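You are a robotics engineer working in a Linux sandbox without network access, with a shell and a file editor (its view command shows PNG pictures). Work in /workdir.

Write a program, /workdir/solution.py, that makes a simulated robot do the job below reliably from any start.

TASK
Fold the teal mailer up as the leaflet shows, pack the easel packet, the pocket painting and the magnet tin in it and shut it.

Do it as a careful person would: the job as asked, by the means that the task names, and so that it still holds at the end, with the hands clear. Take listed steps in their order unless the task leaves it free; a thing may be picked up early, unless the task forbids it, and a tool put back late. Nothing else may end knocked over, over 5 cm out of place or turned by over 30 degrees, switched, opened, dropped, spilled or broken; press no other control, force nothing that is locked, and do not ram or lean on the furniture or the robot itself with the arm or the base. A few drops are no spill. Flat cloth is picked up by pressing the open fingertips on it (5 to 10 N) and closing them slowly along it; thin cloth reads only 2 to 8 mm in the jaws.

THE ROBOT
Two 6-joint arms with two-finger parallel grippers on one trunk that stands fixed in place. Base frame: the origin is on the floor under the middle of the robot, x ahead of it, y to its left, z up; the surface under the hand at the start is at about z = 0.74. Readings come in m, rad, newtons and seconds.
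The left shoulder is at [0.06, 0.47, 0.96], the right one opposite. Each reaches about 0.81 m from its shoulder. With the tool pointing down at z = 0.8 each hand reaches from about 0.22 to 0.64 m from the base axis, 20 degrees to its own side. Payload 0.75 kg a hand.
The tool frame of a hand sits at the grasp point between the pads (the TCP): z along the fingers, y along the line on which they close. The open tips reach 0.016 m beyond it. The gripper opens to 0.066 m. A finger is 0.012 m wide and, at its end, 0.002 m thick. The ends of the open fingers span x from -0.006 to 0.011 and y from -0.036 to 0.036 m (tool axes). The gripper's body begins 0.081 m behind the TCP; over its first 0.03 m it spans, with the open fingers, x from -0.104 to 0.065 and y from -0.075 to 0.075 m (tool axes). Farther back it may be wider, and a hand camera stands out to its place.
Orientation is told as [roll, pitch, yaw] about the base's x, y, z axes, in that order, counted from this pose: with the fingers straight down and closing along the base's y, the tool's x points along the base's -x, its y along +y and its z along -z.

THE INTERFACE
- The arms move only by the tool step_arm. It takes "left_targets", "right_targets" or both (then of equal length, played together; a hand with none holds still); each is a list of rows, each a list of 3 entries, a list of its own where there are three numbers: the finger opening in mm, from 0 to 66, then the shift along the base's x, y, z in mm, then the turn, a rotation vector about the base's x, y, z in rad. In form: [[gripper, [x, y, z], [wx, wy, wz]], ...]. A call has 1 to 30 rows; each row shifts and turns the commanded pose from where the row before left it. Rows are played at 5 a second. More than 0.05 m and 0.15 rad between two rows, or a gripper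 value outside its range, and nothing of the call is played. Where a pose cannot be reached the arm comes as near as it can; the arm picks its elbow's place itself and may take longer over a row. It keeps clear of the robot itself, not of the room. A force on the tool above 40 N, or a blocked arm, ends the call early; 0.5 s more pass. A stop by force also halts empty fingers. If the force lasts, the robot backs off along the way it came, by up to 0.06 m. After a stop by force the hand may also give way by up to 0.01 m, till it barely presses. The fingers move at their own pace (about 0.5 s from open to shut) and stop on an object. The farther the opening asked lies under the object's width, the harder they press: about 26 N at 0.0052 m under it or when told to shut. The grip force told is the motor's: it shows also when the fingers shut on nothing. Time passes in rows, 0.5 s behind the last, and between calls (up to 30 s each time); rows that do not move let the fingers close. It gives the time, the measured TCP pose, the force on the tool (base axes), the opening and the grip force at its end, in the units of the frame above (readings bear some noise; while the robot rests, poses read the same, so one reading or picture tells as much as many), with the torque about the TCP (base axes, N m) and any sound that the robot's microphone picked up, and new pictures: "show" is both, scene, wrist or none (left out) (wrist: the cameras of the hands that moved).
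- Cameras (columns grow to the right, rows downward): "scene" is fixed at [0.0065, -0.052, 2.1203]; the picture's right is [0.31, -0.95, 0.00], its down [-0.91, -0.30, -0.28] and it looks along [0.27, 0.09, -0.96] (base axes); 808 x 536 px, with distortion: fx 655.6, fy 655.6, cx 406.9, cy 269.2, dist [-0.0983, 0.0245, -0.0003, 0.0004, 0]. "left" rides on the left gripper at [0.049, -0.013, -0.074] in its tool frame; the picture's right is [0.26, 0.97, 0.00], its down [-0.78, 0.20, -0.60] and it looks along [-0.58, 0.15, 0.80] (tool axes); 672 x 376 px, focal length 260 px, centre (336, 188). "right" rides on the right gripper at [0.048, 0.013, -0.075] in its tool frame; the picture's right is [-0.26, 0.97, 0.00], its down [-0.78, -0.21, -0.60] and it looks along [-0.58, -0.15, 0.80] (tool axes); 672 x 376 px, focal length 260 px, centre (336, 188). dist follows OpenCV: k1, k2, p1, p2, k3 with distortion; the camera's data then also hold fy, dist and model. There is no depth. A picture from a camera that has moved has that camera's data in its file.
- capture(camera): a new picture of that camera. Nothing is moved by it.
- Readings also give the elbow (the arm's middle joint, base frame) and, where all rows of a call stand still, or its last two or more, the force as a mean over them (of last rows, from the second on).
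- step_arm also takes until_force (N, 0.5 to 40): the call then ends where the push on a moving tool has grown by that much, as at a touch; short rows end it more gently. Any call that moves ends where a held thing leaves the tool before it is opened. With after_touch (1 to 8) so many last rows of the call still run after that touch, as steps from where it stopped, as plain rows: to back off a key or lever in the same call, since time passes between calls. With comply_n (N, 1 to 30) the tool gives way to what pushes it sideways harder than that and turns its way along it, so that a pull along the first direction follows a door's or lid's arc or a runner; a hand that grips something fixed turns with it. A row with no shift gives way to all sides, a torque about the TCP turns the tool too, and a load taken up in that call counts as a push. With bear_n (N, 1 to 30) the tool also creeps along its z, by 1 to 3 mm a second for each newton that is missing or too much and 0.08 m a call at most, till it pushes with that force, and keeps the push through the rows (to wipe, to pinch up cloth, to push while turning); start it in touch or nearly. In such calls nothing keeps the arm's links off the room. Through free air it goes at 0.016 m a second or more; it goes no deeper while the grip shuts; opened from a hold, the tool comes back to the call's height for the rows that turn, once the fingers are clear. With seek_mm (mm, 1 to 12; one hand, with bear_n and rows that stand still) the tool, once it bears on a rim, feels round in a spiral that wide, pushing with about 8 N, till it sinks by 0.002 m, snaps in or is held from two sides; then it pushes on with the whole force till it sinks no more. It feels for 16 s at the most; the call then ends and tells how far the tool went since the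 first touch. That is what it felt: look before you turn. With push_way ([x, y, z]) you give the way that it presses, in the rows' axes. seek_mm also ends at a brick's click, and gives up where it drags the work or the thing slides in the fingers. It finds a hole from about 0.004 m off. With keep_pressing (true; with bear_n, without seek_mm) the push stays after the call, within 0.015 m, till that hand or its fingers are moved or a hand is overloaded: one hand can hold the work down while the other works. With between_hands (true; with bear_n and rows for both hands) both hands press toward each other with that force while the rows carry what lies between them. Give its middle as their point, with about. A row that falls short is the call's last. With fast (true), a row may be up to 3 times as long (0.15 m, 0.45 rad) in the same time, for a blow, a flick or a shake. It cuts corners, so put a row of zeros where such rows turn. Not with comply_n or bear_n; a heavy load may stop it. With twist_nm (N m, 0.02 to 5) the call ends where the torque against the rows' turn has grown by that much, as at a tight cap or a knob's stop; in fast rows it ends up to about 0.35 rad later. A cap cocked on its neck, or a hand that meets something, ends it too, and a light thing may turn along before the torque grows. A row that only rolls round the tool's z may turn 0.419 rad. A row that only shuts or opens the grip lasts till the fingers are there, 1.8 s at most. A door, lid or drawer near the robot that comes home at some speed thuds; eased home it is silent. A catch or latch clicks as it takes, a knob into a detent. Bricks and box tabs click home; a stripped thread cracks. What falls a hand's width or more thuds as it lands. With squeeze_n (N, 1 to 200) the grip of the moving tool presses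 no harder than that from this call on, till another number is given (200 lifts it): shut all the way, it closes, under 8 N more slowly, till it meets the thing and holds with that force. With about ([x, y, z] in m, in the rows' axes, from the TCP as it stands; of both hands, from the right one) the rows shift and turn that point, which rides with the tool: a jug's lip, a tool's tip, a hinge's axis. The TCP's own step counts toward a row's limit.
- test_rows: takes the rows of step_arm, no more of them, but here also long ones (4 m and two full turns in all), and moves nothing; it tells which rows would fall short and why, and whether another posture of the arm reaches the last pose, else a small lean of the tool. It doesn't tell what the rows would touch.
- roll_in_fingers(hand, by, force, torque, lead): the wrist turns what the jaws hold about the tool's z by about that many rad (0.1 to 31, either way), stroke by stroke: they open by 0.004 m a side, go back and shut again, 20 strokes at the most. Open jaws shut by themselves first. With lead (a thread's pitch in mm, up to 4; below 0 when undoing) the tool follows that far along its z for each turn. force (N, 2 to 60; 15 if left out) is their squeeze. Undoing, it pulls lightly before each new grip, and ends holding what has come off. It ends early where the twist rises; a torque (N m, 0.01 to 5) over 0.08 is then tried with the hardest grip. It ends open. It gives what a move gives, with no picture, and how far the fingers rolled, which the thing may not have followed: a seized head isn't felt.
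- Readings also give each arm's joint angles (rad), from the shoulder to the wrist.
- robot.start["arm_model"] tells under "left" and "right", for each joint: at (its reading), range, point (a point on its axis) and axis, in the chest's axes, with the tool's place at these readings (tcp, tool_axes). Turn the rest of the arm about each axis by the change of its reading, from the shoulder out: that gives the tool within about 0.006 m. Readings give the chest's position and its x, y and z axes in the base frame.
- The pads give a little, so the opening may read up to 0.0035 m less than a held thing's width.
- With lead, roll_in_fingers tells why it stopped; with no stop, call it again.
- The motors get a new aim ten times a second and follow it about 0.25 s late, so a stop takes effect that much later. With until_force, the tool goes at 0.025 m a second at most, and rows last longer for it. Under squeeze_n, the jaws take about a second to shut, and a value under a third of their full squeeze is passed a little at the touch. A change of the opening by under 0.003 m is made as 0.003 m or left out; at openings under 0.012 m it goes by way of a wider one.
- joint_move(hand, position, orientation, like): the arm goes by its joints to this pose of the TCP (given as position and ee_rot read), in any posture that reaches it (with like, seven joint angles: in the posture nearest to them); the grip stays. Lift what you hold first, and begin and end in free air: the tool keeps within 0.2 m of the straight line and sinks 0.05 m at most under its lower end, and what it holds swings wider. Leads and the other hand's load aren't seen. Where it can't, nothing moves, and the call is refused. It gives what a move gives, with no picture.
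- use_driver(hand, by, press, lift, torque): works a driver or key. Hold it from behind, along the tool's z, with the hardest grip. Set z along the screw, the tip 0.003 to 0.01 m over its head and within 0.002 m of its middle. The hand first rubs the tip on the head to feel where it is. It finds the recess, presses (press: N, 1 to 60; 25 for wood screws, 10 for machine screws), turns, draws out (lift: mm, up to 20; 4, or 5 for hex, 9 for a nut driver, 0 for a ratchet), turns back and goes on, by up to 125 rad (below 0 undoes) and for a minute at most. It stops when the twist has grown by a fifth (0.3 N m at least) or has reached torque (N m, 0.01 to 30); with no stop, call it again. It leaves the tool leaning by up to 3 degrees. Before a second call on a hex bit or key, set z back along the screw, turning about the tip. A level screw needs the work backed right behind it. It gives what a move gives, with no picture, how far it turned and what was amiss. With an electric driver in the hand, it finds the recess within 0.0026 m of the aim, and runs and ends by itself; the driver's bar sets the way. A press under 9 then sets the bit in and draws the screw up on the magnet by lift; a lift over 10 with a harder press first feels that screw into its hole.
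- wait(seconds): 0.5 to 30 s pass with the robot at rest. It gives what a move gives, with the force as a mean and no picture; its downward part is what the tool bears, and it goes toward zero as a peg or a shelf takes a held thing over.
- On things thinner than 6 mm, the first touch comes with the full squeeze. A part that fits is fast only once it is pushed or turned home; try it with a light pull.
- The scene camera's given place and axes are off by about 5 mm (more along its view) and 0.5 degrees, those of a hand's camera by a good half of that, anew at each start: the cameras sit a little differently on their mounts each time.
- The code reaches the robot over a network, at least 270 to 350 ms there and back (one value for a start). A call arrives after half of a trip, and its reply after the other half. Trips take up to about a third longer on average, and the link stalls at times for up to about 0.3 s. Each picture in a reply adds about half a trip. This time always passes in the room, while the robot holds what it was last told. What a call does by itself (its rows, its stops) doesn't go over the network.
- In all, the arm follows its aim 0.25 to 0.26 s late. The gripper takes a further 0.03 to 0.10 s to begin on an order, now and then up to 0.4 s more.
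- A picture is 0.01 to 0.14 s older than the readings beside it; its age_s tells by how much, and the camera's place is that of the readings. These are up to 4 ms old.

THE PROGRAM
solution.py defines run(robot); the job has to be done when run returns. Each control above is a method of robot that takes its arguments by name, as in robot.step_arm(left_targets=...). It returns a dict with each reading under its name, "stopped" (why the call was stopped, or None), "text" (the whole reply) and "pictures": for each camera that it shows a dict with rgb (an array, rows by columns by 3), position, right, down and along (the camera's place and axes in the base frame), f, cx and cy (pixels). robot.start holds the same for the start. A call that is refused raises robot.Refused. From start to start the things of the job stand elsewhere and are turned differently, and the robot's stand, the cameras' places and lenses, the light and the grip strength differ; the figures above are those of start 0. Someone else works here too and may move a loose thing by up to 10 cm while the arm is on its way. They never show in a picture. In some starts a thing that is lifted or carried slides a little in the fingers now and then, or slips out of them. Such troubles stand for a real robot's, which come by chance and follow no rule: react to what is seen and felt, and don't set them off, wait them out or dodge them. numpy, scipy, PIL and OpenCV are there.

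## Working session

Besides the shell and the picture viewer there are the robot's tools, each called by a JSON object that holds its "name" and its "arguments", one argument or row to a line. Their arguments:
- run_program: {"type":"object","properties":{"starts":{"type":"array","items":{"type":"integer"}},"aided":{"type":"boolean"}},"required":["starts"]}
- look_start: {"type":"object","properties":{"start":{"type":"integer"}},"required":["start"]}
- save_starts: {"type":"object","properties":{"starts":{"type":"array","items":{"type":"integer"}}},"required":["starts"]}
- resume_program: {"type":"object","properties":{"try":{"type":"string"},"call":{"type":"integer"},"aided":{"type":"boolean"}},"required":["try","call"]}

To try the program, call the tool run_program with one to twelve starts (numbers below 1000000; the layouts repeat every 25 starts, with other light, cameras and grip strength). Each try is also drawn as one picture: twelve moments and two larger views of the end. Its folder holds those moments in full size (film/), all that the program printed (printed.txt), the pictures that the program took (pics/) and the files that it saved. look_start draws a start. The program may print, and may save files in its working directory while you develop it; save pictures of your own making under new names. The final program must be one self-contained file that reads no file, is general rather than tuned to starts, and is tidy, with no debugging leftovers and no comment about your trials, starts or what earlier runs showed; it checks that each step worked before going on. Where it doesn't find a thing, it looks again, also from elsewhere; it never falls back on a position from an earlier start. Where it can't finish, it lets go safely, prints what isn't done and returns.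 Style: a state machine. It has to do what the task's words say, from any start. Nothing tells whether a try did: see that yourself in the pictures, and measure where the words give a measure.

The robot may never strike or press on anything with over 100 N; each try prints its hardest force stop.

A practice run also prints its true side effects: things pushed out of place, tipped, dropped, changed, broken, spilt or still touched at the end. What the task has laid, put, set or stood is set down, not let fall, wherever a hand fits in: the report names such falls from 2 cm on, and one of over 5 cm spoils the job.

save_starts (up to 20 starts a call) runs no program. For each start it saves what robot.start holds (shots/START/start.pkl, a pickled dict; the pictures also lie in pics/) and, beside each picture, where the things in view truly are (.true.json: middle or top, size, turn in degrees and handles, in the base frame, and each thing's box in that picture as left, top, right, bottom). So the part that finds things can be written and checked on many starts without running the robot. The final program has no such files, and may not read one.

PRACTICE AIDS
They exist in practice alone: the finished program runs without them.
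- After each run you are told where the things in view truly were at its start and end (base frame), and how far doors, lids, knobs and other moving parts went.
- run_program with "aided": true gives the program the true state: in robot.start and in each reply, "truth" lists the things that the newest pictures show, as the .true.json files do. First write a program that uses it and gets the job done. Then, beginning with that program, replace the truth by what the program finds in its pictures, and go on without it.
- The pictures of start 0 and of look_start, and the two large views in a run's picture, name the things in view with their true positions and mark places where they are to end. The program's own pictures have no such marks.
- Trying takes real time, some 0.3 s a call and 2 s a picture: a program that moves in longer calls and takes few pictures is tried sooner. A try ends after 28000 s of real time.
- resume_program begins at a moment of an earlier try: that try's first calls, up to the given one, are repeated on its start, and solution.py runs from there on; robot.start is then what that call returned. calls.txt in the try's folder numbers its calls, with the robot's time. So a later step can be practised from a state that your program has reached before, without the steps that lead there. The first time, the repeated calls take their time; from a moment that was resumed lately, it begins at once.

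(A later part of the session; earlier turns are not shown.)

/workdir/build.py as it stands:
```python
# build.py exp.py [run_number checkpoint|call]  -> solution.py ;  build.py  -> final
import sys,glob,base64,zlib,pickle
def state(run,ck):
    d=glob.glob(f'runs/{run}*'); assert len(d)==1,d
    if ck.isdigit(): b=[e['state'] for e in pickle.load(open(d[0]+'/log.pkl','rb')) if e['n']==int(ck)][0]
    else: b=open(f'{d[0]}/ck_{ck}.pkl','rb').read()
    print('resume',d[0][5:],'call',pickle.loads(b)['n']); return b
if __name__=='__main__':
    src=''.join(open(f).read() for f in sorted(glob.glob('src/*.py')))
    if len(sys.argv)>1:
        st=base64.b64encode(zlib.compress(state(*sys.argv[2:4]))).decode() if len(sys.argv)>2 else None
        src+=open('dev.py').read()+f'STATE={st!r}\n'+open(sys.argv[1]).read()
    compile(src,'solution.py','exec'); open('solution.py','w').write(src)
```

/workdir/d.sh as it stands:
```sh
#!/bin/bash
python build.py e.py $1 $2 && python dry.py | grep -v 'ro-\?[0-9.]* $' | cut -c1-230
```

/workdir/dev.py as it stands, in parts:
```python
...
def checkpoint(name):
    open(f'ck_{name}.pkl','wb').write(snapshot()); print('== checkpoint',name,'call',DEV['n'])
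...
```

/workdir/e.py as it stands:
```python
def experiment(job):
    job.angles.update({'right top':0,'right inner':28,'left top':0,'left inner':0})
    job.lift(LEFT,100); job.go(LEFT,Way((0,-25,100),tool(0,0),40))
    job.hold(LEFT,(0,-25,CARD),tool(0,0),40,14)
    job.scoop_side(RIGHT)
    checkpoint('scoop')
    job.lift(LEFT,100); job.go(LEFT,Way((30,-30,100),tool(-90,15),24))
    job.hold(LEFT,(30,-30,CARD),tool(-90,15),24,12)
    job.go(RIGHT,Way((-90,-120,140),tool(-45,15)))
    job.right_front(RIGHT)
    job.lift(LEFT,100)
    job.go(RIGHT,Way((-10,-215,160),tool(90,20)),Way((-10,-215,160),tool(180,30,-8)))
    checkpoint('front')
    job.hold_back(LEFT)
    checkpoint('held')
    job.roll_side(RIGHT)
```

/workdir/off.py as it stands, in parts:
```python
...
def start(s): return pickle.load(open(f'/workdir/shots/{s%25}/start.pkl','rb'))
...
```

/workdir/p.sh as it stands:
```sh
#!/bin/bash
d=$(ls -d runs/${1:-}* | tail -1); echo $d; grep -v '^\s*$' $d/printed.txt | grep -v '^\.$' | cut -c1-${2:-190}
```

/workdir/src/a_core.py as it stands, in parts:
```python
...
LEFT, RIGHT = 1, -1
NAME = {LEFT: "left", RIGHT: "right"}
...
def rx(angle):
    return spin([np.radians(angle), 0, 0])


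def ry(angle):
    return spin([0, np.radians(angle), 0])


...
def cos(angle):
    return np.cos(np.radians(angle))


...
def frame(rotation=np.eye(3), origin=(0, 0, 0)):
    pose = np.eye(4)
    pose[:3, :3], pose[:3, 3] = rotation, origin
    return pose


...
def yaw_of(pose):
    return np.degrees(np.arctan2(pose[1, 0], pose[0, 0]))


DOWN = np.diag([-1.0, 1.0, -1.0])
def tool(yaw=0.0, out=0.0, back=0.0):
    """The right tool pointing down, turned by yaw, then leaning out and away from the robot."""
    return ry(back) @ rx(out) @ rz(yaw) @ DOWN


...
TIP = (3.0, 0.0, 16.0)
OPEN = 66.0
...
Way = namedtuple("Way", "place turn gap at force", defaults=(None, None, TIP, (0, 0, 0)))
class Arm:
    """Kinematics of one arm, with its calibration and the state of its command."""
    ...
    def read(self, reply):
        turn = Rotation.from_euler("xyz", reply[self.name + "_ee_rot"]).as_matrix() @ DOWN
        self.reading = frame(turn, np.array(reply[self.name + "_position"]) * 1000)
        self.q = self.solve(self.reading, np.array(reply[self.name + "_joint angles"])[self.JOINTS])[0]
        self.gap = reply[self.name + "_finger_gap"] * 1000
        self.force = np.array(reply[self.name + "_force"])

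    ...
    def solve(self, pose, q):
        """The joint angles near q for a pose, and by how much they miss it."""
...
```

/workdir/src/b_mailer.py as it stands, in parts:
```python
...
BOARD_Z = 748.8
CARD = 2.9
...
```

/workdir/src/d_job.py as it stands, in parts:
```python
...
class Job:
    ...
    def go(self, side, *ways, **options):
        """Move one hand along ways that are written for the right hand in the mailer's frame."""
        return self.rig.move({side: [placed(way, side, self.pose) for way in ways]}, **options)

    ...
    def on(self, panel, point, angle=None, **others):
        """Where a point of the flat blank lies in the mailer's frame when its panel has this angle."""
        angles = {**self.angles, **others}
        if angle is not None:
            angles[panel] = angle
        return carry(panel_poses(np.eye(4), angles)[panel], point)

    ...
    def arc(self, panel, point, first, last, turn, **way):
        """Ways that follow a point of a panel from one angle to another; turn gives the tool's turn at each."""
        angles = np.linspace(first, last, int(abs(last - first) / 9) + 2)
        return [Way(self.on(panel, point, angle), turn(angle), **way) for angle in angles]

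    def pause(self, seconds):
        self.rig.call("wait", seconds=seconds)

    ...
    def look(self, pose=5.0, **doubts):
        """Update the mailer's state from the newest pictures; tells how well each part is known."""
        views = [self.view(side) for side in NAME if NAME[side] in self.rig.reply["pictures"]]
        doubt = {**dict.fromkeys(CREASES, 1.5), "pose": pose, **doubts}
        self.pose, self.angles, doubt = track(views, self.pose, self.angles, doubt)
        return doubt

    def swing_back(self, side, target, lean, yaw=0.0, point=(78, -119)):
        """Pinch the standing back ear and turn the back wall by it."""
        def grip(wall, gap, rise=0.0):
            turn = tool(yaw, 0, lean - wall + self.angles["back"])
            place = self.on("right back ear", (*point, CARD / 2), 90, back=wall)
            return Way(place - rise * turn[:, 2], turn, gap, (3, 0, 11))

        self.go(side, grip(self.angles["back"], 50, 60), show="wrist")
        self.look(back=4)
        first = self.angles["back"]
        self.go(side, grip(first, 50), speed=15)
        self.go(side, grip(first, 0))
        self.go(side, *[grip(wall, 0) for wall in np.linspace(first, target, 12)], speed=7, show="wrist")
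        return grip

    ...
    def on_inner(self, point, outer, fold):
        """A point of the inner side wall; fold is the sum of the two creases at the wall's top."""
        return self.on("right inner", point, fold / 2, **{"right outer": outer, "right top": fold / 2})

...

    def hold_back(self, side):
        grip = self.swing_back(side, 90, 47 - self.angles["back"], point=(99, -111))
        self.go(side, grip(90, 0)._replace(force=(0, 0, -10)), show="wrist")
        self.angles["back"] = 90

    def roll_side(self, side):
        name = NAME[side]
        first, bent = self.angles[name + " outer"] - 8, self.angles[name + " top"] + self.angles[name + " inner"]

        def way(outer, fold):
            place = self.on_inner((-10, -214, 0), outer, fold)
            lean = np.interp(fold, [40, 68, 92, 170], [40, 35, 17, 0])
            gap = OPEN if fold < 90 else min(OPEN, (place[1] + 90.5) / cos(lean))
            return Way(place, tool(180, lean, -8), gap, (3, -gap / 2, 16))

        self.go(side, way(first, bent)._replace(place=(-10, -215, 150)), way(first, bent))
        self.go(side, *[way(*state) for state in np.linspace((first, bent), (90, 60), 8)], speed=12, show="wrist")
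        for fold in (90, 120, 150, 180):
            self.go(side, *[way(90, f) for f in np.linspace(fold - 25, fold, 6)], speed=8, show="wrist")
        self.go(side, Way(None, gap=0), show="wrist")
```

```bash
cd /workdir && cat t2.py; cat > t4.py <<'E'
exec(open('/workdir/dry.py').read().split("class R:")[0])
S=pickle.load(open('/workdir/shots/22/start.pkl','rb')); A=Arm(RIGHT,S); print(A.range.T, A.points, A.end[:3,3])
def q(p,T,c=(405,0),q0=None,at=TIP):
    P=frame(T,np.add(p,(*c,BOARD_Z))-T@np.array(at)); q0=A.q.copy()
    q0=A.solve(frame(tool(0),P[:3,3]*[.8,1,1]+[0,-100,0]),q0)[0]; q0[5]-=np.radians(((yaw_of(frame(T@DOWN))+115)%360)-115)
    qq,m=A.solve(P,q0); return np.r_[qq,m].round(2).tolist()
if __name__=='__main__':
  for p in [(-10,-215,160),(-10,-190,95),(-10,-120,125),(-10,-40,100),(-10,-30,72),(-10,-70,20)]:
    for l in (0,17,30,40): print(p,l,q(p,tool(180,l,-8),at=(3,-33,16)))
E
python t4.py
```

```text
exec(open('/workdir/off.py').read())
a=Arm(RIGHT,start(22))
def q(p,T,x=395,y=0):
    P=frame(T,np.add(p,(x,y,BOARD_Z))-T@TIP); best=None
    for q3 in (0,1,-1,2,-2):
        qq,m=a.solve(P,np.array([.8,0,1.6,q3,1.,0]))
        if m<.1 and qq[4]>0: qq[[3,5]]=(qq[[3,5]]+np.pi)%(2*np.pi)-np.pi; return qq
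if __name__=='__main__':
    print(a.range)
    for p,o,b in [((-85,-150,90),25,-25),((-85,-135,12),25,-25),((-60,-125,9),0,-25),((-28,-113,9),18,-18),((-28,-113,9),25,-25),((-14,-88,9),25,0),((-37,-49,9),25,15)]: print(p,o,b,q(p,tool(0,o,b)))
[[-3.1 -1.8  0.  -3.1 -1.8 -3.1]
 [ 3.1  1.2  3.1  3.1  2.2  3.1]] [[  59.9 -469.9  911.9]
 [  59.9 -469.9  960. ]
 [ 165.  -372.4 1230.2]
 [ 309.8 -238.  1199.1]
 [ 382.2 -170.8 1183.5]
 [ 380.5 -172.2 1078.8]] [ 379.  -173.5  983.8]
(-10, -215, 160) 0 [0.63, 0.15, 1.86, -0.1, 1.03, -2.46, 0.0]
(-10, -215, 160) 17 [0.48, 0.09, 2.01, 0.28, 0.8, -2.85, 0.0]
(-10, -215, 160) 30 [0.37, 0.09, 2.1, 0.68, 0.74, -3.28, 0.0]
(-10, -215, 160) 40 [0.28, 0.14, 2.16, 0.99, 0.78, -3.62, 0.0]
(-10, -190, 95) 0 [0.69, 0.3, 1.89, -0.12, 0.85, -2.38, 0.0]
(-10, -190, 95) 17 [0.55, 0.25, 2.04, 0.33, 0.6, -2.86, 0.0]
(-10, -190, 95) 30 [0.44, 0.27, 2.13, 0.87, 0.56, -3.45, 0.0]
(-10, -190, 95) 40 [0.36, 0.32, 2.17, 1.23, 0.64, -3.87, 0.0]
(-10, -120, 125) 0 [0.81, 0.38, 1.63, -0.12, 1.03, -2.28, 0.0]
(-10, -120, 125) 17 [0.7, 0.3, 1.84, 0.21, 0.72, -2.61, 0.0]
(-10, -120, 125) 30 [0.61, 0.29, 1.97, 0.68, 0.58, -3.09, 0.0]
(-10, -120, 125) 40 [0.54, 0.32, 2.03, 1.12, 0.59, -3.56, 0.0]
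(-10, -40, 100) 0 [0.92, 0.61, 1.34, -0.12, 1.11, -2.17, 0.0]
(-10, -40, 100) 17 [0.83, 0.49, 1.61, 0.15, 0.73, -2.42, 0.0]
(-10, -40, 100) 30 [0.76, 0.47, 1.76, 0.59, 0.52, -2.88, 0.0]
(-10, -40, 100) 40 [0.71, 0.48, 1.85, 1.11, 0.49, -3.42, 0.0]
(-10, -30, 72) 0 [0.93, 0.67, 1.32, -0.13, 1.07, -2.15, 0.0]
(-10, -30, 72) 17 [0.85, 0.56, 1.59, 0.15, 0.67, -2.42, 0.0]
(-10, -30, 72) 30 [0.78, 0.54, 1.74, 0.65, 0.47, -2.93, 0.0]
(-10, -30, 72) 40 [0.72, 0.57, 1.82, 1.22, 0.45, -3.52, 0.0]
(-10, -70, 20) 0 [0.88, 0.67, 1.53, -0.14, 0.86, -2.17, 0.0]
(-10, -70, 20) 17 [0.79, 0.6, 1.75, 0.24, 0.49, -2.57, 0.0]
(-10, -70, 20) 30 [0.71, 0.61, 1.87, 0.98, 0.37, -3.35, 0.0]
(-10, -70, 20) 40 [0.65, 0.65, 1.92, 1.54, 0.46, -3.95, 0.0]
```

```bash
cd /workdir && sed -i 's/lean = np.interp(fold, \[40, 68, 92, 170\], \[40, 35, 17, 0\])/lean = np.interp(fold, [92, 170], [17, 0])/' src/d_job.py && sed -i 's/tool(180,30,-8)/tool(180,17,-8)/' e.py && ./d.sh 031 rs
```

```text
resume 031_start22 call 128
130 14 l[  0.  25. 100.] el0.47 wr1.30-1.63 ro0.9 {'ELBOW%': 47}
== scoop
136 6 l[ -0.  25. 103.] el0.46 wr1.41-1.64 ro0.9 {'ELBOW%': 46}
137 14 l[ 30.  30. 100.] el0.46 wr1.22-1.64 ro2.3 {'ELBOW%': 46}
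139 5 l[30. 30.  3.] el0.98 wr1.01-1.04 ro2.3 {'rail/left front ear': 9, 'rail/left back ear': 8}
142 7 r[-37. -42.  61.] el1.75 wr0.44-0.61 ro2.1 {'d405/right inner': 7}
== front
Traceback (most recent call last):
  File "<string>", line 952, in run
  File "<string>", line 976, in experiment
  File "<string>", line 884, in hold_back
  File "<string>", line 757, in swing_back
  File "<string>", line 657, in go
  File "/workdir/dry.py", line 22, in dry_move
    job=DEV['job']; C={s:self.arms[s].course(ways[s],speed) for s in ways}; n=max(map(len,C.values())); near={}; Q={s:[] for s in C}
                         ~~~~~~~~~~~~~~~~~~~^^^^^^^^^^^^^^^
  File "<string>", line 200, in course
  File "<string>", line 183, in joints_for
Trouble: a pose is out of the left arm's reach
```

```bash
cd /workdir && sed -i 's/grip = self.swing_back(side, 90, 47 - self.angles\["back"\], point=(99, -111))/grip = self.swing_back(side, 90, 1, point=(99, -111))/' src/d_job.py && ./d.sh 031 rs | tail -n +8
```

```text
== front
Traceback (most recent call last):
  File "<string>", line 952, in run
  File "<string>", line 976, in experiment
  File "<string>", line 884, in hold_back
  File "<string>", line 757, in swing_back
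  File "<string>", line 657, in go
  File "/workdir/dry.py", line 22, in dry_move
    job=DEV['job']; C={s:self.arms[s].course(ways[s],speed) for s in ways}; n=max(map(len,C.values())); near={}; Q={s:[] for s in C}
                         ~~~~~~~~~~~~~~~~~~~^^^^^^^^^^^^^^^
  File "<string>", line 200, in course
  File "<string>", line 183, in joints_for
Trouble: a pose is out of the left arm's reach
```

```bash
cd /workdir && python - <<'E'
s=open('src/d_job.py').read()
s=s.replace('''turn = tool(yaw, 0, lean - wall + self.angles["back"])''','''turn = tool(yaw, 0, lean - wall + self.angles["back"] - rise / 6)''')
open('src/d_job.py','w').write(s)
E
./d.sh 031 rs | tail -n +8
```

```text
== front
147 5 l[74. 85. 45.] el0.45 wr1.38-1.56 ro0.8 {'ELBOW%': 45}
148 1 l[74. 85. 45.] el0.45 wr1.56-1.56 ro0.8 {'fing/left back ear': 1, 'ELBOW%': 45}
149 12 l[32. 85. 43.] el0.45 wr0.76-1.56 ro2.0 {'fing/left back ear': 1, 'cam/front': 1, 'cam/left front ear': 0, 'fing/left front ear': 0, 'rail/left front ear': 9, 'ELBOW%': 45}
150 1 l[32. 85. 43.] el1.59 wr0.81-0.81 ro2.0 {'fing/left front ear': 0, 'fing/left back ear': 1, 'rail/left front ear': 9, 'cam/front': 1, 'cam/left front ear': 0}
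== held
152 15 r[ -9. -74.  93.] el1.65 wr0.56-0.72 ro-2.5 {'fing/right inner': 3}
153 6 r[ -9. -62.  68.] el1.63 wr0.67-0.71 ro-2.5 {'cam/right wing': 9}
154 6 r[ -9. -64.  45.] el1.57 wr0.67-0.73 ro-2.3 {'cam/right wing': 10, 'hands': 18, 'fing/right front ear': 1}
155 6 r[-10. -73.  29.] el1.52 wr0.74-0.81 ro-2.2 {'hands': 15, 'fing/right front ear': 0}
156 6 r[-10. -85.  21.] el1.49 wr0.83-0.88 ro-2.2 {'hands': 15, 'fing/right front ear': 0, 'fing/right inner': 3}
157 1 r[-10. -85.  21.] el1.51 wr0.87-0.87 ro-2.2 {'hands': 20, 'fing/right front ear': 0}
```

```bash
cd /workdir && sed -n '/^def experiment/,$p' runs/025_start22/solution.py; ./p.sh 025 170 | head -9; sed -n '/^def experiment/,$p' runs/022_start22/solution.py;  sed -n '/^def experiment/,$p' runs/021_start22/solution.py; python - <<'E'
import pickle
LY=pickle.load(open('LY.pkl','rb')); print(type(LY)); print(LY[0] if not isinstance(LY,dict) else LY[list(LY)[0]])
E
```

```text
def experiment(job):
    a=job.rig.arms[RIGHT]; P=inverse(job.pose)@a.true_pose(a.aimed)
    job.pose=frame(origin=(405,-25,BOARD_Z)); job.angles['back']=39
    job.go(RIGHT,Way(P[:3,3],P[:3,:3],at=TCP),speed=8)
    job.go(RIGHT,Way(None,gap=50)); job.go(RIGHT,Way(P[:3,3]-60*P[:3,2],at=TCP),Way((60, -130, 110), tool(0, 20, -10)),show='wrist'); job.look(pose=5,back=8,lid=4)
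    job.go(RIGHT,Way((-70,-100,110),tool(70,10)))
    job.hold(LEFT,(0,-148,CARD),tool(90,35),60,12)
    checkpoint('drag')
    job.raise_front(RIGHT)
    checkpoint('front')
    if job.angles['front']<60: return
    job.fold_front_ear(RIGHT)
    checkpoint('rfe')
runs/025_start22
63 t163 r(51,-83,37) e(-1,2,-1) F(-5,-5,1) g1.8 | M(402,-19)y0 RBe=89 B=40  
64 t165 r(52,-84,38) e(1,1,0) F(-6,-4,0) g50.5 | M(403,-19)y0  
65 t167 r(60,-130,109) e(0,0,-1) F(5,4,-1) g50.5 | M(403,-19)y0  
   see [404.6 -23.7] y0.0 B=39 Lid=1~2 LBE=90 RBE=90
66 t170 r(-70,-100,108) e(0,0,-2) F(4,4,-2) g50.5 | M(403,-19)y0  
67 t172 l(2,149,21) e(2,1,-2) F(-3,2,2) g60.0 | M(403,-19)y0 LBe=91  
68 t174 l(3,147,6) e(3,-1,3) F(-6,5,20) g60.0 | M(403,-20)y0  
== checkpoint drag call 68
def experiment(job):
    for side in (RIGHT,LEFT):
        job.hold(-side, (88, -50, CARD), tool(90, 30), 50, 14)
        job.lift_edge(side, 'right back ear', (85, -135.2), tool(0, 12))
        if side==RIGHT: job.lift(side); job.lift(-side); job.go(-side,Way((85,-140,60),tool(0,12)))
    job.fold_back_ear(LEFT); job.angles['left back ear']=90
    job.lift(RIGHT); job.go(RIGHT,Way((85,-140,60),tool(0,30)))
    job.go(LEFT,Way((-20,-100,80)))
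    job.hold(LEFT, (-20, -50, CARD), tool(90, 35), 50, 14)
    job.fold_back_ear(RIGHT); job.angles['right back ear']=90
    checkpoint('ears')
    job.raise_back(RIGHT)
    checkpoint('back')
def experiment(job):
    ear='right back ear'; at=(3,2,16); p=(85,-122,0); DEV['quiet']=True; lo=25
    T=lambda b: tool(0,np.interp(b,[60,150],[35,25]))
    def push(a,t):
        nonlocal lo
        job.go(RIGHT,*[Way(job.on(ear,p,b),T(b),at=at) for b in np.linspace(lo,a,8)],speed=12)
        s=truth_line(job.rig.reply)
        if t: wait(t)
        lo=.5*a-25
        job.go(RIGHT,*[Way(job.on(ear,p,b),T(b),at=at) for b in np.linspace(a,lo,5)],speed=25)
        print(a,t,s,'->',truth('RBe'))
    for a,t in ((90,30),(110,0),(130,0),(130,3),(150,0),(150,3),(150,10),(175,0),(175,10)): push(a,t)
    wait(20); print(truth('RBe'))
    q=(85,-125,2.9); at2=(3,-2,16); R=tool(0,10)
    job.go(RIGHT,Way((85,-115,65),R),Way((85,-55,65)),Way(job.on(ear,q,140),at=at2),speed=15)
    for a in (90,70,45,20):
        job.go(RIGHT,*[Way(job.on(ear,q,b),at=at2) for b in np.linspace(140,a,6)],speed=20); s=truth('RBe')
        job.go(RIGHT,*[Way(job.on(ear,q,b),at=at2) for b in np.linspace(a,140,6)],speed=20); print('back',s,truth('RBe'))
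    job.go(RIGHT,Way((85,-55,65)),Way((85,-140,65)),Way((85,-140,20),T(0)),speed=15); lo=25
    for a,t in ((90,0),(110,0),(130,0)): push(a,t)
<class 'dict'>
{'teal mailer': {'name': 'teal mailer', 'centre': [0.282, 0.1, 0.75], 'size': [0.176, 0.108, 0.003], 'yaw': -90.0, 'tilt': 0, 'foot_top_z': [0.749, 0.752], 'box': [191, 0, 211, 8]}, 'easel packet': {'name': 'easel packet', 'centre': [0.411, -0.252, 0.757], 'size': [0.1, 0.04, 0.016], 'yaw': 24.0, 'tilt': 0, 'foot_top_z': [0.749, 0.765]}, 'teal mailer inside': {'name': 'teal mailer inside', 'top': [0.286, 0.1, 0.752], 'size': [0.132, 0.081], 'yaw': -90.0}, 'pocket painting': {'name': 'pocket painting', 'centre': [0.386, 0.446, 0.757], 'size': [0.076, 0.051, 0.016], 'yaw': -135.0, 'tilt': 0, 'foot_top_z': [0.749, 0.765], 'box': [387, 85, 447, 158]}, 'magnet tin': {'name': 'magnet tin', 'centre': [0.514, 0.294, 0.757], 'size': [0.054, 0.054, 0.016], 'yaw': -47.0, 'tilt': 0, 'foot_top_z': [0.749, 0.765], 'box': [260, 158, 299, 195]}, 'teal mailer left inner wall': {'name': 'teal mailer left inner wall', 'centre': [0.283, 0.298, 0.75], 'handles': [[0.283, 0.324, 0.75]], 'moves': 'turns', 'axis': [1.0, 0.0, 0.0], 'pivot': [0.283, 0.264, 0.75], 'now': -0.0, 'shut_open': [90.0, 0.0], 'box': [283, 0, 356, 46]}, 'teal mailer left wall top': {'name': 'teal mailer left wall top', 'centre': [0.283, 0.261, 0.75], 'moves': 'turns', 'axis': [1.0, 0.0, 0.0], 'pivot': [0.283, 0.257, 0.75], 'now': -0.0, 'shut_open': [90.0, 0.0], 'box': [277, 0, 287, 29]}, 'teal mailer left back ear': {'name': 'teal mailer left back ear', 'centre': [0.37, 0.208, 0.75], 'handles': [[0.366, 0.226, 0.75]], 'moves': 'turns', 'axis': [1.0, 0.0, 0.0], 'pivot': [0.372, 0.184, 0.75], 'now': 0.0, 'shut_open': [90.0, 0.0], 'box': [206, 10, 255, 78]}, 'teal mailer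 left outer wall': {'name': 'teal mailer left outer wall', 'centre': [0.283, 0.223, 0.75], 'moves': 'turns', 'axis': [1.0, 0.0, 0.0], 'pivot': [0.283, 0.188, 0.75], 'now': 0.0, 'shut_open': [90.0, 0.0], 'box': [211, 0, 280, 31]}, 'teal mailer right outer wall': {'name': 'teal mailer right outer wall', 'centre': [0.282, -0.023, 0.75], 'moves': 'turns', 'axis': [-1.0, 0.0, 0.0], 'pivot': [0.282, 0.012, 0.75], 'now': 0.0, 'shut_open': [90.0, 0.0]}, 'teal mailer right wall top': {'name': 'teal mailer right wall top', 'centre': [0.282, -0.061, 0.75], 'moves': 'turns', 'axis': [-1.0, 0.0, 0.0], 'pivot': [0.282, -0.057, 0.75], 'now': -0.0, 'shut_open': [90.0, 0.0]}, 'teal mailer right back ear': {'name': 'teal mailer right back ear', 'centre': [0.369, -0.009, 0.75], 'handles': [[0.365, -0.027, 0.75]], 'moves': 'turns', 'axis': [-1.0, 0.0, 0.0], 'pivot': [0.371, 0.015, 0.75], 'now': 0.0, 'shut_open': [90.0, 0.0], 'box': [2, 0, 45, 23]}, 'teal mailer right inner wall': {'name': 'teal mailer right inner wall', 'centre': [0.282, -0.098, 0.75], 'handles': [[0.281, -0.125, 0.75]], 'moves': 'turns', 'axis': [-1.0, 0.0, 0.0], 'pivot': [0.282, -0.064, 0.75], 'now': -0.0, 'shut_open': [90.0, 0.0]}, 'teal mailer left lid wing': {'name': 'teal mailer left lid wing', 'centre': [0.458, 0.202, 0.75], 'handles': [[0.468, 0.228, 0.75]], 'moves': 'turns', 'axis': [1.0, 0.0, 0.0], 'pivot': [0.457, 0.176, 0.75], 'now': 0.0, 'shut_open': [90.0, 0.0], 'box': [198, 75, 244, 145]}, 'teal mailer right front ear': {'name': 'teal mailer right front ear', 'centre': [0.195, -0.009, 0.75], 'handles': [[0.199, -0.027, 0.75]], 'moves': 'turns', 'axis': [-1.0, 0.0, 0.0], 'pivot': [0.193, 0.015, 0.75], 'now': -0.0, 'shut_open': [90.0, 0.0]}, 'teal mailer left front ear': {'name': 'teal mailer left front ear', 'centre':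 [0.196, 0.209, 0.75], 'handles': [[0.2, 0.227, 0.75]], 'moves': 'turns', 'axis': [1.0, 0.0, 0.0], 'pivot': [0.194, 0.185, 0.75], 'now': -0.0, 'shut_open': [90.0, 0.0]}}
```

```bash
cd /workdir && python - <<'E'
s=open('src/d_job.py').read()
s=s.replace('''grip = self.swing_back(side, 90, 1, point=(99, -111))''','''grip = self.swing_back(side, 90, 47 - self.angles["back"], point=(109, -107))''')
s=s.replace('''    def hold_back(self, side):''','''    def slide(self, side, goal):
        wall = self.angles["back"]
        grip = self.swing_back(side, wall, -5)
        self.pose = frame(origin=(*goal, BOARD_Z))
        self.go(side, grip(wall, 0), speed=8)
        self.go(side, grip(wall, 50))
        self.go(side, grip(wall, 50, 60), show="wrist")
        self.look(back=4)

    def hold_back(self, side):''')
open('src/d_job.py','w').write(s)
E
sed -i "s/^    checkpoint('front')/    job.slide(LEFT,(360,0))\n    checkpoint('front')/" e.py
./d.sh 031 rs | tail -n +8
```

```text
148 1 l[53. 85. 38.] el0.90 wr1.25-1.25 ro0.8 {'fing/left back ear': 1}
149 12 l[53. 85. 38.] el0.90 wr1.25-1.25 ro0.8 {'fing/left back ear': 1}
150 8 l[53. 85. 38.] el0.96 wr1.05-1.22 ro0.9 {'fing/left back ear': 0}
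== front
154 4 l[83. 85. 48.] el0.86 wr1.39-1.47 ro0.7 {'d405/flap': 2}
155 1 l[83. 85. 48.] el0.86 wr1.47-1.47 ro0.7 {'d405/flap': 2}
156 12 l[35. 85. 53.] el0.86 wr0.75-1.47 ro2.0 {'d405/flap': 2, 'cam/front': 4, 'cam/left front ear': 6}
157 1 l[35. 85. 53.] el1.76 wr0.77-0.77 ro2.0 {'d405/flap': 2, 'cam/front': 4, 'cam/left front ear': 6}
== held
159 15 r[ -9. -74.  93.] el1.75 wr0.48-0.67 ro-2.3 {'fing/right inner': 3}
160 6 r[ -9. -62.  68.] el1.73 wr0.62-0.66 ro-2.3 {'cam/right wing': 9, 'hands': 31}
161 6 r[ -9. -64.  45.] el1.66 wr0.62-0.69 ro-2.2 {'hands': 17, 'cam/right wing': 10, 'fing/right front ear': 1}
162 6 r[-10. -73.  29.] el1.61 wr0.70-0.78 ro-2.1 {'hands': 15, 'fing/right front ear': 0}
163 6 r[-10. -85.  21.] el1.57 wr0.80-0.85 ro-2.0 {'hands': 15, 'fing/right front ear': 0, 'fing/right inner': 3}
164 1 r[-10. -85.  21.] el1.59 wr0.84-0.84 ro-2.0 {'hands': 20, 'fing/right front ear': 0}
```

```bash
cd /workdir && python - <<'E'
s=open('src/d_job.py').read()
s=s.replace('''        def grip(wall, gap, rise=0.0):
            turn = tool(yaw, 0, lean - wall + self.angles["back"] - rise / 6)
            place = self.on("right back ear", (*point, CARD / 2), 90, back=wall)
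''','''        def grip(wall, gap, rise=0.0):
            turn = ry(-wall) @ rx(90 - ear) @ tool(0, 0, lean + self.angles["back"] - rise / 6)
            place = self.on("right back ear", (*point, CARD / 2), ear, back=wall)
''').replace("lean, yaw=0.0, point=(78, -119)):","lean, ear=90.0, point=(78, -119)):").replace('47 - self.angles["back"], point=(109, -107))','46 - self.angles["back"], 80, (109, -107))')
open('src/d_job.py','w').write(s)
E
./d.sh 031 rs | tail -n +12
```

```text
154 4 l[83. 88. 47.] el1.04 wr1.19-1.29 ro0.5 {'d405/flap': 8}
155 1 l[83. 88. 47.] el1.04 wr1.29-1.29 ro0.5 {'d405/flap': 8}
156 12 l[36. 88. 53.] el1.04 wr0.57-1.29 ro2.0 {'d405/flap': 8, 'cam/front': 3, 'cam/left front ear': 5}
157 1 l[36. 88. 53.] el1.88 wr0.63-0.63 ro2.0 {'d405/flap': 8, 'cam/front': 3, 'cam/left front ear': 5}
== held
159 15 r[ -9. -74.  93.] el1.75 wr0.48-0.67 ro-2.3 {'fing/right inner': 3}
160 6 r[ -9. -62.  68.] el1.73 wr0.62-0.66 ro-2.3 {'cam/right wing': 9}
161 6 r[ -9. -64.  45.] el1.66 wr0.62-0.69 ro-2.2 {'cam/right wing': 10, 'hands': 30, 'fing/right front ear': 1}
162 6 r[-10. -73.  29.] el1.61 wr0.70-0.78 ro-2.1 {'hands': 27, 'fing/right front ear': 0}
163 6 r[-10. -85.  21.] el1.57 wr0.80-0.85 ro-2.0 {'hands': 27, 'fing/right front ear': 0, 'fing/right inner': 3}
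164 1 r[-10. -85.  21.] el1.59 wr0.84-0.84 ro-2.0 {'hands': 31, 'fing/right front ear': 0}
```

{"name": "resume_program", "arguments": {
  "try": "031_start22",
  "call": 128,
  "aided": true
}}

```text
start 22: the program ran to its end; ended at 418 s after 31 calls; force stops 0; side effects: order box left back ear is still touched; picture: runs/032_start22/film.png
truly, at the start (base frame, m): teal mailer middle [0.333, -0.018, 0.75], turned -90.0 degrees; easel packet middle [0.39, -0.38, 0.757], turned 93.0 degrees; teal mailer inside top [0.337, -0.018, 0.752], turned -90.0 degrees; pocket painting middle [0.419, 0.272, 0.757], turned -141.0 degrees; magnet tin middle [0.556, 0.252, 0.757], turned -159.0 degrees; teal mailer right wall top middle [0.334, -0.179, 0.75], turned to -0.0 degrees (shut 90.0, open 0.0); teal mailer right outer wall middle [0.334, -0.141, 0.75], turned to 0.0 degrees (shut 90.0, open 0.0); teal mailer right inner wall middle [0.335, -0.216, 0.75], turned to -0.0 degrees (shut 90.0, open 0.0); teal mailer right back ear middle [0.421, -0.126, 0.75], turned to 0.0 degrees (shut 90.0, open 0.0); teal mailer right front ear middle [0.247, -0.128, 0.75], turned to -0.0 degrees (shut 90.0, open 0.0); teal mailer right lid wing middle [0.509, -0.119, 0.75], turned to 0.0 degrees (shut 90.0, open 0.0); teal mailer back wall middle [0.422, -0.017, 0.75], turned to -0.0 degrees (shut 90.0, open 0.0); packing board middle [0.413, -0.017, 0.744], turned -90.0 degrees; teal mailer left inner wall middle [0.331, 0.18, 0.75], turned to -0.0 degrees (shut 90.0, open 0.0); teal mailer left wall top middle [0.332, 0.143, 0.75], turned to -0.0 degrees (shut 90.0, open 0.0); teal mailer left outer wall middle [0.332, 0.105, 0.75], turned to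 0.0 degrees (shut 90.0, open 0.0)
truly, at the end (base frame, m): teal mailer middle [0.364, 0.003, 0.75], turned -88.0 degrees; easel packet middle [0.391, -0.38, 0.757], turned 93.0 degrees; teal mailer inside top [0.368, 0.003, 0.752], turned -88.0 degrees; pocket painting middle [0.416, 0.279, 0.757], turned -150.0 degrees; magnet tin middle [0.556, 0.252, 0.757], turned -159.0 degrees; teal mailer left back ear middle [0.39, 0.094, 0.783], turned to 78.4 degrees (shut 90.0, open 0.0); teal mailer left lid wing middle [0.413, 0.108, 0.872], turned to 0.0 degrees (shut 90.0, open 0.0); teal mailer left front ear middle [0.329, 0.082, 0.784], turned to 99.9 degrees (shut 90.0, open 0.0); teal mailer left outer wall middle [0.359, 0.126, 0.751], turned to 0.2 degrees (shut 90.0, open 0.0); teal mailer back wall middle [0.418, 0.005, 0.785], turned to 90.2 degrees (shut 90.0, open 0.0); teal mailer left wall top middle [0.357, 0.164, 0.751], turned to -0.2 degrees (shut 90.0, open 0.0); teal mailer lid middle [0.418, 0.005, 0.872], turned to -0.3 degrees (shut 90.0, open 0.0); teal mailer front wall middle [0.309, 0.001, 0.785], turned to 87.8 degrees (shut 90.0, open 0.0); teal mailer left inner wall middle [0.356, 0.201, 0.751], turned to 0.8 degrees (shut 90.0, open 0.0); packing board middle [0.414, -0.017, 0.744], turned -89.0 degrees; teal mailer right inner wall middle [0.372, -0.186, 0.79], turned to 21.5 degrees (shut 90.0, open 0.0)
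truly, parts that move: teal mailer right wall top turns from 90 (shut) to 0 (open) degrees: -0 at the start, -1.5 to 12.5 on the way, -1.5 at the end; teal mailer right outer wall turns from 90 (shut) to 0 (open) degrees: 0 at the start, 0 to 51 on the way, 14.4 at the end; teal mailer right inner wall turns from 90 (shut) to 0 (open) degrees: -0 at the start, -0 to 57.5 on the way, 21.5 at the end; teal mailer right back ear turns from 90 (shut) to 0 (open) degrees: 0 at the start, 0 to 89.3 on the way, 89.3 at the end; teal mailer right front ear turns from 90 (shut) to 0 (open) degrees: -0 at the start, -0 to 77.2 on the way, 76.9 at the end; teal mailer right lid wing turns from 90 (shut) to 0 (open) degrees: 0 at the start, 0 to 0 on the way, 0 at the end; teal mailer back wall turns from 90 (shut) to 0 (open) degrees: -0 at the start, -0 to 90.2 on the way, 90.2 at the end; teal mailer left inner wall turns from 90 (shut) to 0 (open) degrees: -0 at the start, -0 to 14.9 on the way, 0.8 at the end
^^^^^^^^^^^^^^^^^^^^^^^^^^^^^^^^^^^^^^^^^^^^^^^^^^^^^^^^^^^^^^^^
  File "solution.py", line 249, in move
    courses = {side: self.arms[side].course(ways[side], speed) for side in ways}
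                     ~~~~~~~~~~~~~~~~~~~~~~^^^^^^^^^^^^^^^^^^^
  File "solution.py", line 200, in course
    q = self.joints_for(pose, q)
  File "solution.py", line 183, in joints_for
    raise Trouble(f"a pose is out of the {self.name} arm's reach")
<run_path>.Trouble: a pose is out of the right arm's reach

                                                                                                                                                                                                                                                                                                                                                                                                                                                                                                                                                                                                                                                                                                                                                                                                                                                                                                                                                                                                                                                                                                                                                                                                                                                                                                                                                                                                                                                                                                                                                                                                                                                                                                                                                                                                                                                                                                                                                                                                                                                                                
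.
```

```bash
cd /workdir && ./p.sh
```

```text
runs/032_start22
129 t338 l(2,30,102) e(1,0,-1) F(1,-1,-3) g49.9 | M(414,-15)y0 LFe=100 F=78 LBe=91 B=38 RI=28 RFe=75 RBe=89  
130 t342 l(1,25,100) e(1,0,0) F(-5,5,1) g39.9 | M(414,-15)y0  
131 t343 l(1,26,21) e(1,1,-2) F(1,0,1) g39.9 | M(414,-15)y0 RO=5  
132 t345 l(0,26,3) e(0,1,0) F(1,-1,19) g39.4 | M(414,-15)y0  
133 t348 r(3,-224,16) e(3,1,-1) F(-3,-1,3) g39.7 | M(414,-15)y0 RI=24 RO=3  
134 t354 r(4,-83,133) e(4,-2,-3) F(-4,-4,1) g39.8 | M(414,-15)y0 RI=57 RT=10 RFe=77 RO=51  
135 t356 | M(414,-15)y0  
136 t359 r(1,-213,150) e(1,2,0) F(0,0,-3) g65.7 | M(414,-16)y0 RI=21 RO=19 RT=-2  
   see [416.2 -22.1] y-0.1 F=78 B=38 LFE=100 LBE=91 RFE=75 RBE=90 RO=20 RI=21~3
== checkpoint scoop call 136
137 t362 l(0,28,90) e(-1,3,-13) F(-1,1,-3) g39.9 | M(413,-14)y0  
138 t366 l(29,30,96) e(-1,0,-4) F(6,-7,-1) g23.9 | M(413,-14)y0  
139 t368 l(31,30,20) e(1,0,-3) F(1,0,3) g23.9 | M(413,-14)y0  
140 t370 l(29,30,4) e(-1,0,1) F(1,-2,16) g23.6 | M(413,-14)y0  
141 t372 r(-91,-121,135) e(-1,-1,-5) F(1,0,2) g65.7 | M(413,-14)y0  
142 t374 r(-69,-44,68) e(11,-2,14) F(-3,-11,22) g30.2 | M(413,-14)y0 F=89 RO=16  
143 t377 r(-41,-42,55) e(-5,0,-6) F(-2,1,3) g29.9 | M(413,-14)y0 RO=14  
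144 t378 | M(413,-14)y0  
145 t383 r(-49,-150,147) e(1,0,-3) F(-3,-2,0) g29.7 | M(413,-14)y0  
   see [415.4 -18.7] y-0.2 F=89 B=37 LFE=100 LBE=91 RFE=75 RBE=89 RO=17 RI=20
146 t386 l(33,26,103) e(3,0,-1) F(3,-1,-3) g23.9 | M(412,-12)y0  
147 t392 r(-10,-215,159) e(0,0,-1) F(4,2,0) g29.7 | M(412,-12)y0  
148 t396 l(39,86,93) e(1,1,-3) F(6,-7,0) g49.9 | M(412,-12)y0  
   see [413.9 -14.5] y-0.2 F=89 B=38 LFE=100 LBE=91 RFE=75 RBE=89 RO=17 RI=20
149 t398 l(53,85,38) e(0,0,0) F(-5,6,0) g49.9 | M(412,-12)y0  
150 t400 l(54,84,38) e(1,-1,0) F(-3,3,2) g1.8 | M(413,-12)y0  
151 t403 l(54,84,38) e(1,-1,0) F(-6,7,0) g1.8 | M(413,-12)y0  
152 t406 l(55,87,38) e(2,2,0) F(5,-6,-2) g1.8 | M(361,4)y1 F=88  
153 t407 l(54,87,38) e(1,2,0) F(2,-2,-1) g49.6 | M(361,4)y1  
154 t408 l(39,85,95) e(0,0,-1) F(4,-6,-2) g49.6 | M(361,4)y1  
   see [363.3   1.5] y0.3 F=89 B=38 LFE=100 LBE=91 RFE=75 RBE=89 RO=17 RI=20
== checkpoint front call 154
155 t410 l(85,98,107) e(3,2,0) F(-6,5,0) g49.6 | M(361,4)y1  
   see [363.2   0.6] y0.3 F=89 B=39 LFE=100 LBE=90 RFE=75 RBE=90 RO=17 RI=20
156 t412 l(83,87,48) e(1,-1,0) F(-6,5,1) g49.6 | M(361,4)y1  
157 t414 l(84,87,48) e(1,-1,0) F(-3,2,1) g1.8 | M(361,2)y0 LBe=80  
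158 t417 l(36,89,53) e(0,1,0) F(-1,1,7) g1.8 | M(364,3)y2 B=90  
159 t418 l(36,89,53) e(0,1,0) F(1,-1,15) g1.8 | M(364,3)y2  
== checkpoint held call 159
T)
    ~~~~~~~~~~~~~^^^^^^^
  File "solution.py", line 907, in roll_side
    self.go(side, way(first, bent)._replace(place=(-10, -215, 150)), way(first, bent))
    ~~~~~~~^^^^^^^^^^^^^^^^^^^^^^^^^^^^^^^^^^^^^^^^^^^^^^^^^^^^^^^^^^^^^^^^^^^^^^^^^^^
  File "solution.py", line 657, in go
    return self.rig.move({side: [placed(way, side, self.pose) for way in ways]}, **options)
           ~~~~~~~~~~~~~^^^^^^^^^^^^^^^^^^^^^^^^^^^^^^^^^^^^^^^^^^^^^^^^^^^^^^^^^^^^^^^^^^^
  File "solution.py", line 249, in move
    courses = {side: self.arms[side].course(ways[side], speed) for side in ways}
                     ~~~~~~~~~~~~~~~~~~~~~~^^^^^^^^^^^^^^^^^^^
  File "solution.py", line 200, in course
    q = self.joints_for(pose, q)
  File "solution.py", line 183, in joints_for
    raise Trouble(f"a pose is out of the {self.name} arm's reach")
<run_path>.Trouble: a pose is out of the right arm's reach
```

```bash
cd /workdir
python - <<'E'
s=open('src/d_job.py').read()
i=s.index("    def roll_side")
s=s[:i]+'''    def roll_side(self, side):
        name = NAME[side]
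        first, bent = self.angles[name + " outer"], self.angles[name + " top"] + self.angles[name + " inner"]

        def way(outer, fold):
            up = np.interp(outer + fold, [80, 100], [15, 0])
            place = self.on_inner((-10, -217 - up, 0), outer, fold)
            lean = np.interp(outer + fold, [30, 90, 182, 260], [10, 17, 17, 0])
            gap = OPEN if fold < 90 else min(OPEN, (place[1] + 88.5) / cos(lean))
            return Way(place, tool(180, lean, -8), gap, (3, -gap / 2 - 2 - 0.39 * up, 16 - up))

        start = way(first, bent)
        self.go(side, start._replace(place=start.place + (0, -15, 40)), start._replace(place=start.place + (0, -15, 0)))
        self.go(side, *[way(*state) for state in np.linspace((first, bent), (50, 30), 6)], speed=10)
        self.go(side, *[way(*state) for state in np.linspace((50, 30), (90, 35), 6)], speed=10)
        for fold in (60, 90, 120, 150, 165, 180):
            self.go(side, *[way(90, f) for f in np.linspace(fold - 14, fold, 4)], speed=8, show="wrist")
        self.go(side, Way(None, gap=0), show="wrist")
'''
open('src/d_job.py','w').write(s)
E
cat > e.py <<'E'
def experiment(job):
    T=lambda a: tool(180,17,-8); ear='right front ear'; p=(-90,-125,-4)
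    job.go(RIGHT,Way((-15,-115,100),T(0),0),Way((-15,-112,38)))
    job.go(RIGHT,*job.arc(ear,p,70,155,T),speed=8); job.pause(3)
    job.go(RIGHT,*job.arc(ear,p,155,80,T)[::2],Way((-15,-110,100)))
    checkpoint('ear')
    job.roll_side(RIGHT)
    checkpoint('rolled')
    job.go(RIGHT,Way(None,gap=40),show='wrist')
E
./d.sh 032 held
```

```text
resume 032_start22 call 159
161 12 r[-33. -51.  38.] el1.75 wr0.47-0.53 ro-2.2 {'fing/right front ear': 0, 'hands': 28, 'fing/front': 0}
162 8 r[ -15. -110.  100.] el1.75 wr0.49-0.64 ro-2.4 {'hands': 27, 'fing/front': 0, 'fing/right front ear': 0}
== ear
164 12 r[  -6. -184.  102.] el2.05 wr0.45-0.62 ro-2.6 {'fing/right inner': 1}
167 5 r[ -9. -61.  68.] el1.71 wr0.62-0.66 ro-2.3 {'cam/right wing': 9}
168 5 r[ -9. -64.  43.] el1.65 wr0.64-0.69 ro-2.2 {'cam/right wing': 10, 'hands': 29, 'fing/right front ear': 2}
169 5 r[-10. -73.  26.] el1.60 wr0.71-0.78 ro-2.1 {'hands': 27, 'fing/right front ear': 0}
170 4 r[-10. -79.  21.] el1.57 wr0.78-0.83 ro-2.1 {'hands': 27, 'fing/right front ear': 0}
171 4 r[-10. -86.  18.] el1.56 wr0.83-0.85 ro-2.0 {'hands': 28, 'fing/right front ear': 0, 'fing/right inner': 1}
172 1 r[-10. -86.  18.] el1.58 wr0.83-0.83 ro-2.0 {'hands': 33, 'fing/right front ear': 0}
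== rolled
173 1 r[-10. -86.  18.] el1.58 wr0.83-0.83 ro-2.0 {'hands': 33}
```

```bash
cd /workdir && sed -i 's/T=lambda a: tool(180,17,-8)/T=lambda a: tool(180,17,np.interp(a,[70,150],[-6,8]))/' e.py && ./d.sh 032 held | head -4
```

```text
resume 032_start22 call 159
161 12 r[-33. -51.  38.] el1.58 wr0.51-0.83 ro-2.5 {'fing/right front ear': 0, 'cam/right wing': 2, 'cam/lid': 6, 'hands': 27}
162 8 r[ -15. -110.  100.] el1.58 wr0.60-0.83 ro-2.5 {'hands': 26, 'fing/right front ear': 0, 'cam/lid': 6, 'cam/right wing': 2}
== ear
```

{"name": "resume_program", "arguments": {
  "try": "032_start22",
  "call": 159,
  "aided": true
}}

```text
start 22: the program ran to its end; ended at 449 s after 12 calls; force stops 0; side effects: order box left back ear is still touched; order box right side is still touched; order box right inner is still touched; picture: runs/033_start22/film.png
truly, at the start (base frame, m): teal mailer middle [0.333, -0.018, 0.75], turned -90.0 degrees; easel packet middle [0.39, -0.38, 0.757], turned 93.0 degrees; teal mailer inside top [0.337, -0.018, 0.752], turned -90.0 degrees; pocket painting middle [0.419, 0.272, 0.757], turned -141.0 degrees; magnet tin middle [0.556, 0.252, 0.757], turned -159.0 degrees; teal mailer right wall top middle [0.334, -0.179, 0.75], turned to -0.0 degrees (shut 90.0, open 0.0); teal mailer right outer wall middle [0.334, -0.141, 0.75], turned to 0.0 degrees (shut 90.0, open 0.0); teal mailer right inner wall middle [0.335, -0.216, 0.75], turned to -0.0 degrees (shut 90.0, open 0.0); teal mailer right back ear middle [0.421, -0.126, 0.75], turned to 0.0 degrees (shut 90.0, open 0.0); teal mailer right front ear middle [0.247, -0.128, 0.75], turned to -0.0 degrees (shut 90.0, open 0.0); teal mailer right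 lid wing middle [0.509, -0.119, 0.75], turned to 0.0 degrees (shut 90.0, open 0.0); teal mailer back wall middle [0.422, -0.017, 0.75], turned to -0.0 degrees (shut 90.0, open 0.0); packing board middle [0.413, -0.017, 0.744], turned -90.0 degrees; teal mailer left inner wall middle [0.331, 0.18, 0.75], turned to -0.0 degrees (shut 90.0, open 0.0); teal mailer left wall top middle [0.332, 0.143, 0.75], turned to -0.0 degrees (shut 90.0, open 0.0); teal mailer left outer wall middle [0.332, 0.105, 0.75], turned to 0.0 degrees (shut 90.0, open 0.0)
truly, at the end (base frame, m): teal mailer middle [0.364, 0.005, 0.75], turned -88.0 degrees; easel packet middle [0.391, -0.38, 0.757], turned 93.0 degrees; teal mailer inside top [0.368, 0.005, 0.752], turned -88.0 degrees; pocket painting middle [0.416, 0.279, 0.757], turned -150.0 degrees; magnet tin middle [0.556, 0.252, 0.757], turned -159.0 degrees; teal mailer right inner wall middle [0.367, -0.063, 0.797], turned to 126.9 degrees (shut 90.0, open 0.0); teal mailer right outer wall middle [0.367, -0.083, 0.785], turned to 90.3 degrees (shut 90.0, open 0.0); teal mailer right front ear middle [0.328, -0.081, 0.788], turned to 90.0 degrees (shut 90.0, open 0.0); teal mailer left back ear middle [0.391, 0.095, 0.783], turned to 79.1 degrees (shut 90.0, open 0.0); teal mailer right wall top middle [0.367, -0.082, 0.823], turned to 21.6 degrees (shut 90.0, open 0.0); teal mailer right back ear middle [0.397, -0.079, 0.783], turned to 90.6 degrees (shut 90.0, open 0.0); teal mailer left lid wing middle [0.413, 0.109, 0.872], turned to 0.0 degrees (shut 90.0, open 0.0); teal mailer left front ear middle [0.322, 0.084, 0.788], turned to 99.9 degrees (shut 90.0, open 0.0); teal mailer left outer wall middle [0.36, 0.128, 0.751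], turned to 0.2 degrees (shut 90.0, open 0.0); teal mailer front wall middle [0.302, 0.003, 0.784], turned to 75.6 degrees (shut 90.0, open 0.0); packing board middle [0.414, -0.017, 0.744], turned -89.0 degrees
truly, parts that move: teal mailer right wall top turns from 90 (shut) to 0 (open) degrees: -0 at the start, -1.5 to 21.6 on the way, 21.6 at the end; teal mailer right outer wall turns from 90 (shut) to 0 (open) degrees: 0 at the start, 0 to 90.4 on the way, 90.3 at the end; teal mailer right inner wall turns from 90 (shut) to 0 (open) degrees: -0 at the start, -0 to 127 on the way, 126.9 at the end; teal mailer right back ear turns from 90 (shut) to 0 (open) degrees: 0 at the start, 0 to 90.6 on the way, 90.6 at the end; teal mailer right front ear turns from 90 (shut) to 0 (open) degrees: -0 at the start, -0 to 152.3 on the way, 90 at the end; teal mailer right lid wing turns from 90 (shut) to 0 (open) degrees: 0 at the start, 0 to 0 on the way, 0 at the end; teal mailer back wall turns from 90 (shut) to 0 (open) degrees: -0 at the start, -0 to 90.9 on the way, 90.9 at the end; teal mailer left inner wall turns from 90 (shut) to 0 (open) degrees: -0 at the start, -0 to 0.8 on the way, 0.8 at the end
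^^^^^^^^^^
  File "solution.py", line 657, in go
    return self.rig.move({side: [placed(way, side, self.pose) for way in ways]}, **options)
           ~~~~~~~~~~~~~^^^^^^^^^^^^^^^^^^^^^^^^^^^^^^^^^^^^^^^^^^^^^^^^^^^^^^^^^^^^^^^^^^^
  File "solution.py", line 259, in move
    raise Trouble(f"a move ended early: {reply['stopped'] or 'out of reach'}")
<run_path>.Trouble: a move ended early: stopped in row 5 (right hand): the held thing left the tool; the commanded pose is now the measured one

                                                                                                                                                                                                                                                                                                                                                                                                                                                                                                                                                                                                                                                                                                                                                                                                                                                                                                                                                                                                                                                                                                                                                                                                                                                                                                                                                                                                                                                                                                                                                                                                                                                                                                                                                                                                                                                                                                                                                                               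                                                                                                 
.
```

```bash
cd /workdir && ./p.sh
```

```text
runs/033_start22
160 t421 r(-16,-112,35) e(-1,0,-3) F(0,1,2) g0.0 | M(364,3)y2 RFe=77 LBe=78 RO=15 RBe=89 LFe=100 RI=22 B=90  
161 t424 r(-30,-50,37) e(3,1,-1) F(-2,-4,1) g0.0 | M(364,3)y2 RFe=152 F=77  
162 t428 | M(363,3)y2  
163 t430 r(-17,-110,96) e(-2,0,-4) F(2,3,-3) g0.0 | M(363,3)y2 RFe=93  
== checkpoint ear call 163
164 t432 r(-10,-267,35) e(-3,1,-6) F(0,2,2) g65.8 | M(363,3)y2  
165 t436 r(-5,-184,98) e(1,0,-4) F(-2,-3,1) g65.7 | M(364,3)y2 RI=45 RT=6 RO=40  
166 t439 r(-7,-91,108) e(2,-1,-3) F(-2,-4,1) g65.7 | M(364,3)y2 RI=48 RO=83  
167 t441 r(-7,-71,94) e(2,2,-1) F(-3,-4,2) g65.9 | M(364,3)y2 RI=57 RT=9 RO=90  
168 t443 r(-5,-62,67) e(3,0,0) F(-3,-7,5) g61.1 | M(364,3)y2 RI=82 RT=13  
169 t445 r(-4,-65,44) e(5,-1,1) F(-2,-5,3) g52.5 | M(364,3)y2 RI=112 RT=11  
170 t447 r(-3,-72,30) e(6,1,4) F(-1,0,1) g34.0 | M(364,5)y2 RI=127 RFe=90 RT=22  ['stopped in row 5 (right hand): the held thing left the tool; the commanded pose is now the measured one']
171 t448 r(-3,-72,30) e(0,0,0) F(0,-1,0) g34.0 | M(364,5)y2  
olution.py", line 964, in run
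    try: experiment(job)
         ~~~~~~~~~~^^^^^
  File "solution.py", line 981, in experiment
    job.roll_side(RIGHT)
    ~~~~~~~~~~~~~^^^^^^^
  File "solution.py", line 913, in roll_side
    self.go(side, *[way(90, f) for f in np.linspace(fold - 14, fold, 4)], speed=8, show="wrist")
    ~~~~~~~^^^^^^^^^^^^^^^^^^^^^^^^^^^^^^^^^^^^^^^^^^^^^^^^^^^^^^^^^^^^^^^^^^^^^^^^^^^^^^^^^^^^^
  File "solution.py", line 657, in go
    return self.rig.move({side: [placed(way, side, self.pose) for way in ways]}, **options)
           ~~~~~~~~~~~~~^^^^^^^^^^^^^^^^^^^^^^^^^^^^^^^^^^^^^^^^^^^^^^^^^^^^^^^^^^^^^^^^^^^
  File "solution.py", line 259, in move
    raise Trouble(f"a move ended early: {reply['stopped'] or 'out of reach'}")
<run_path>.Trouble: a move ended early: stopped in row 5 (right hand): the held thing left the tool; the commanded pose is now the measured one
```

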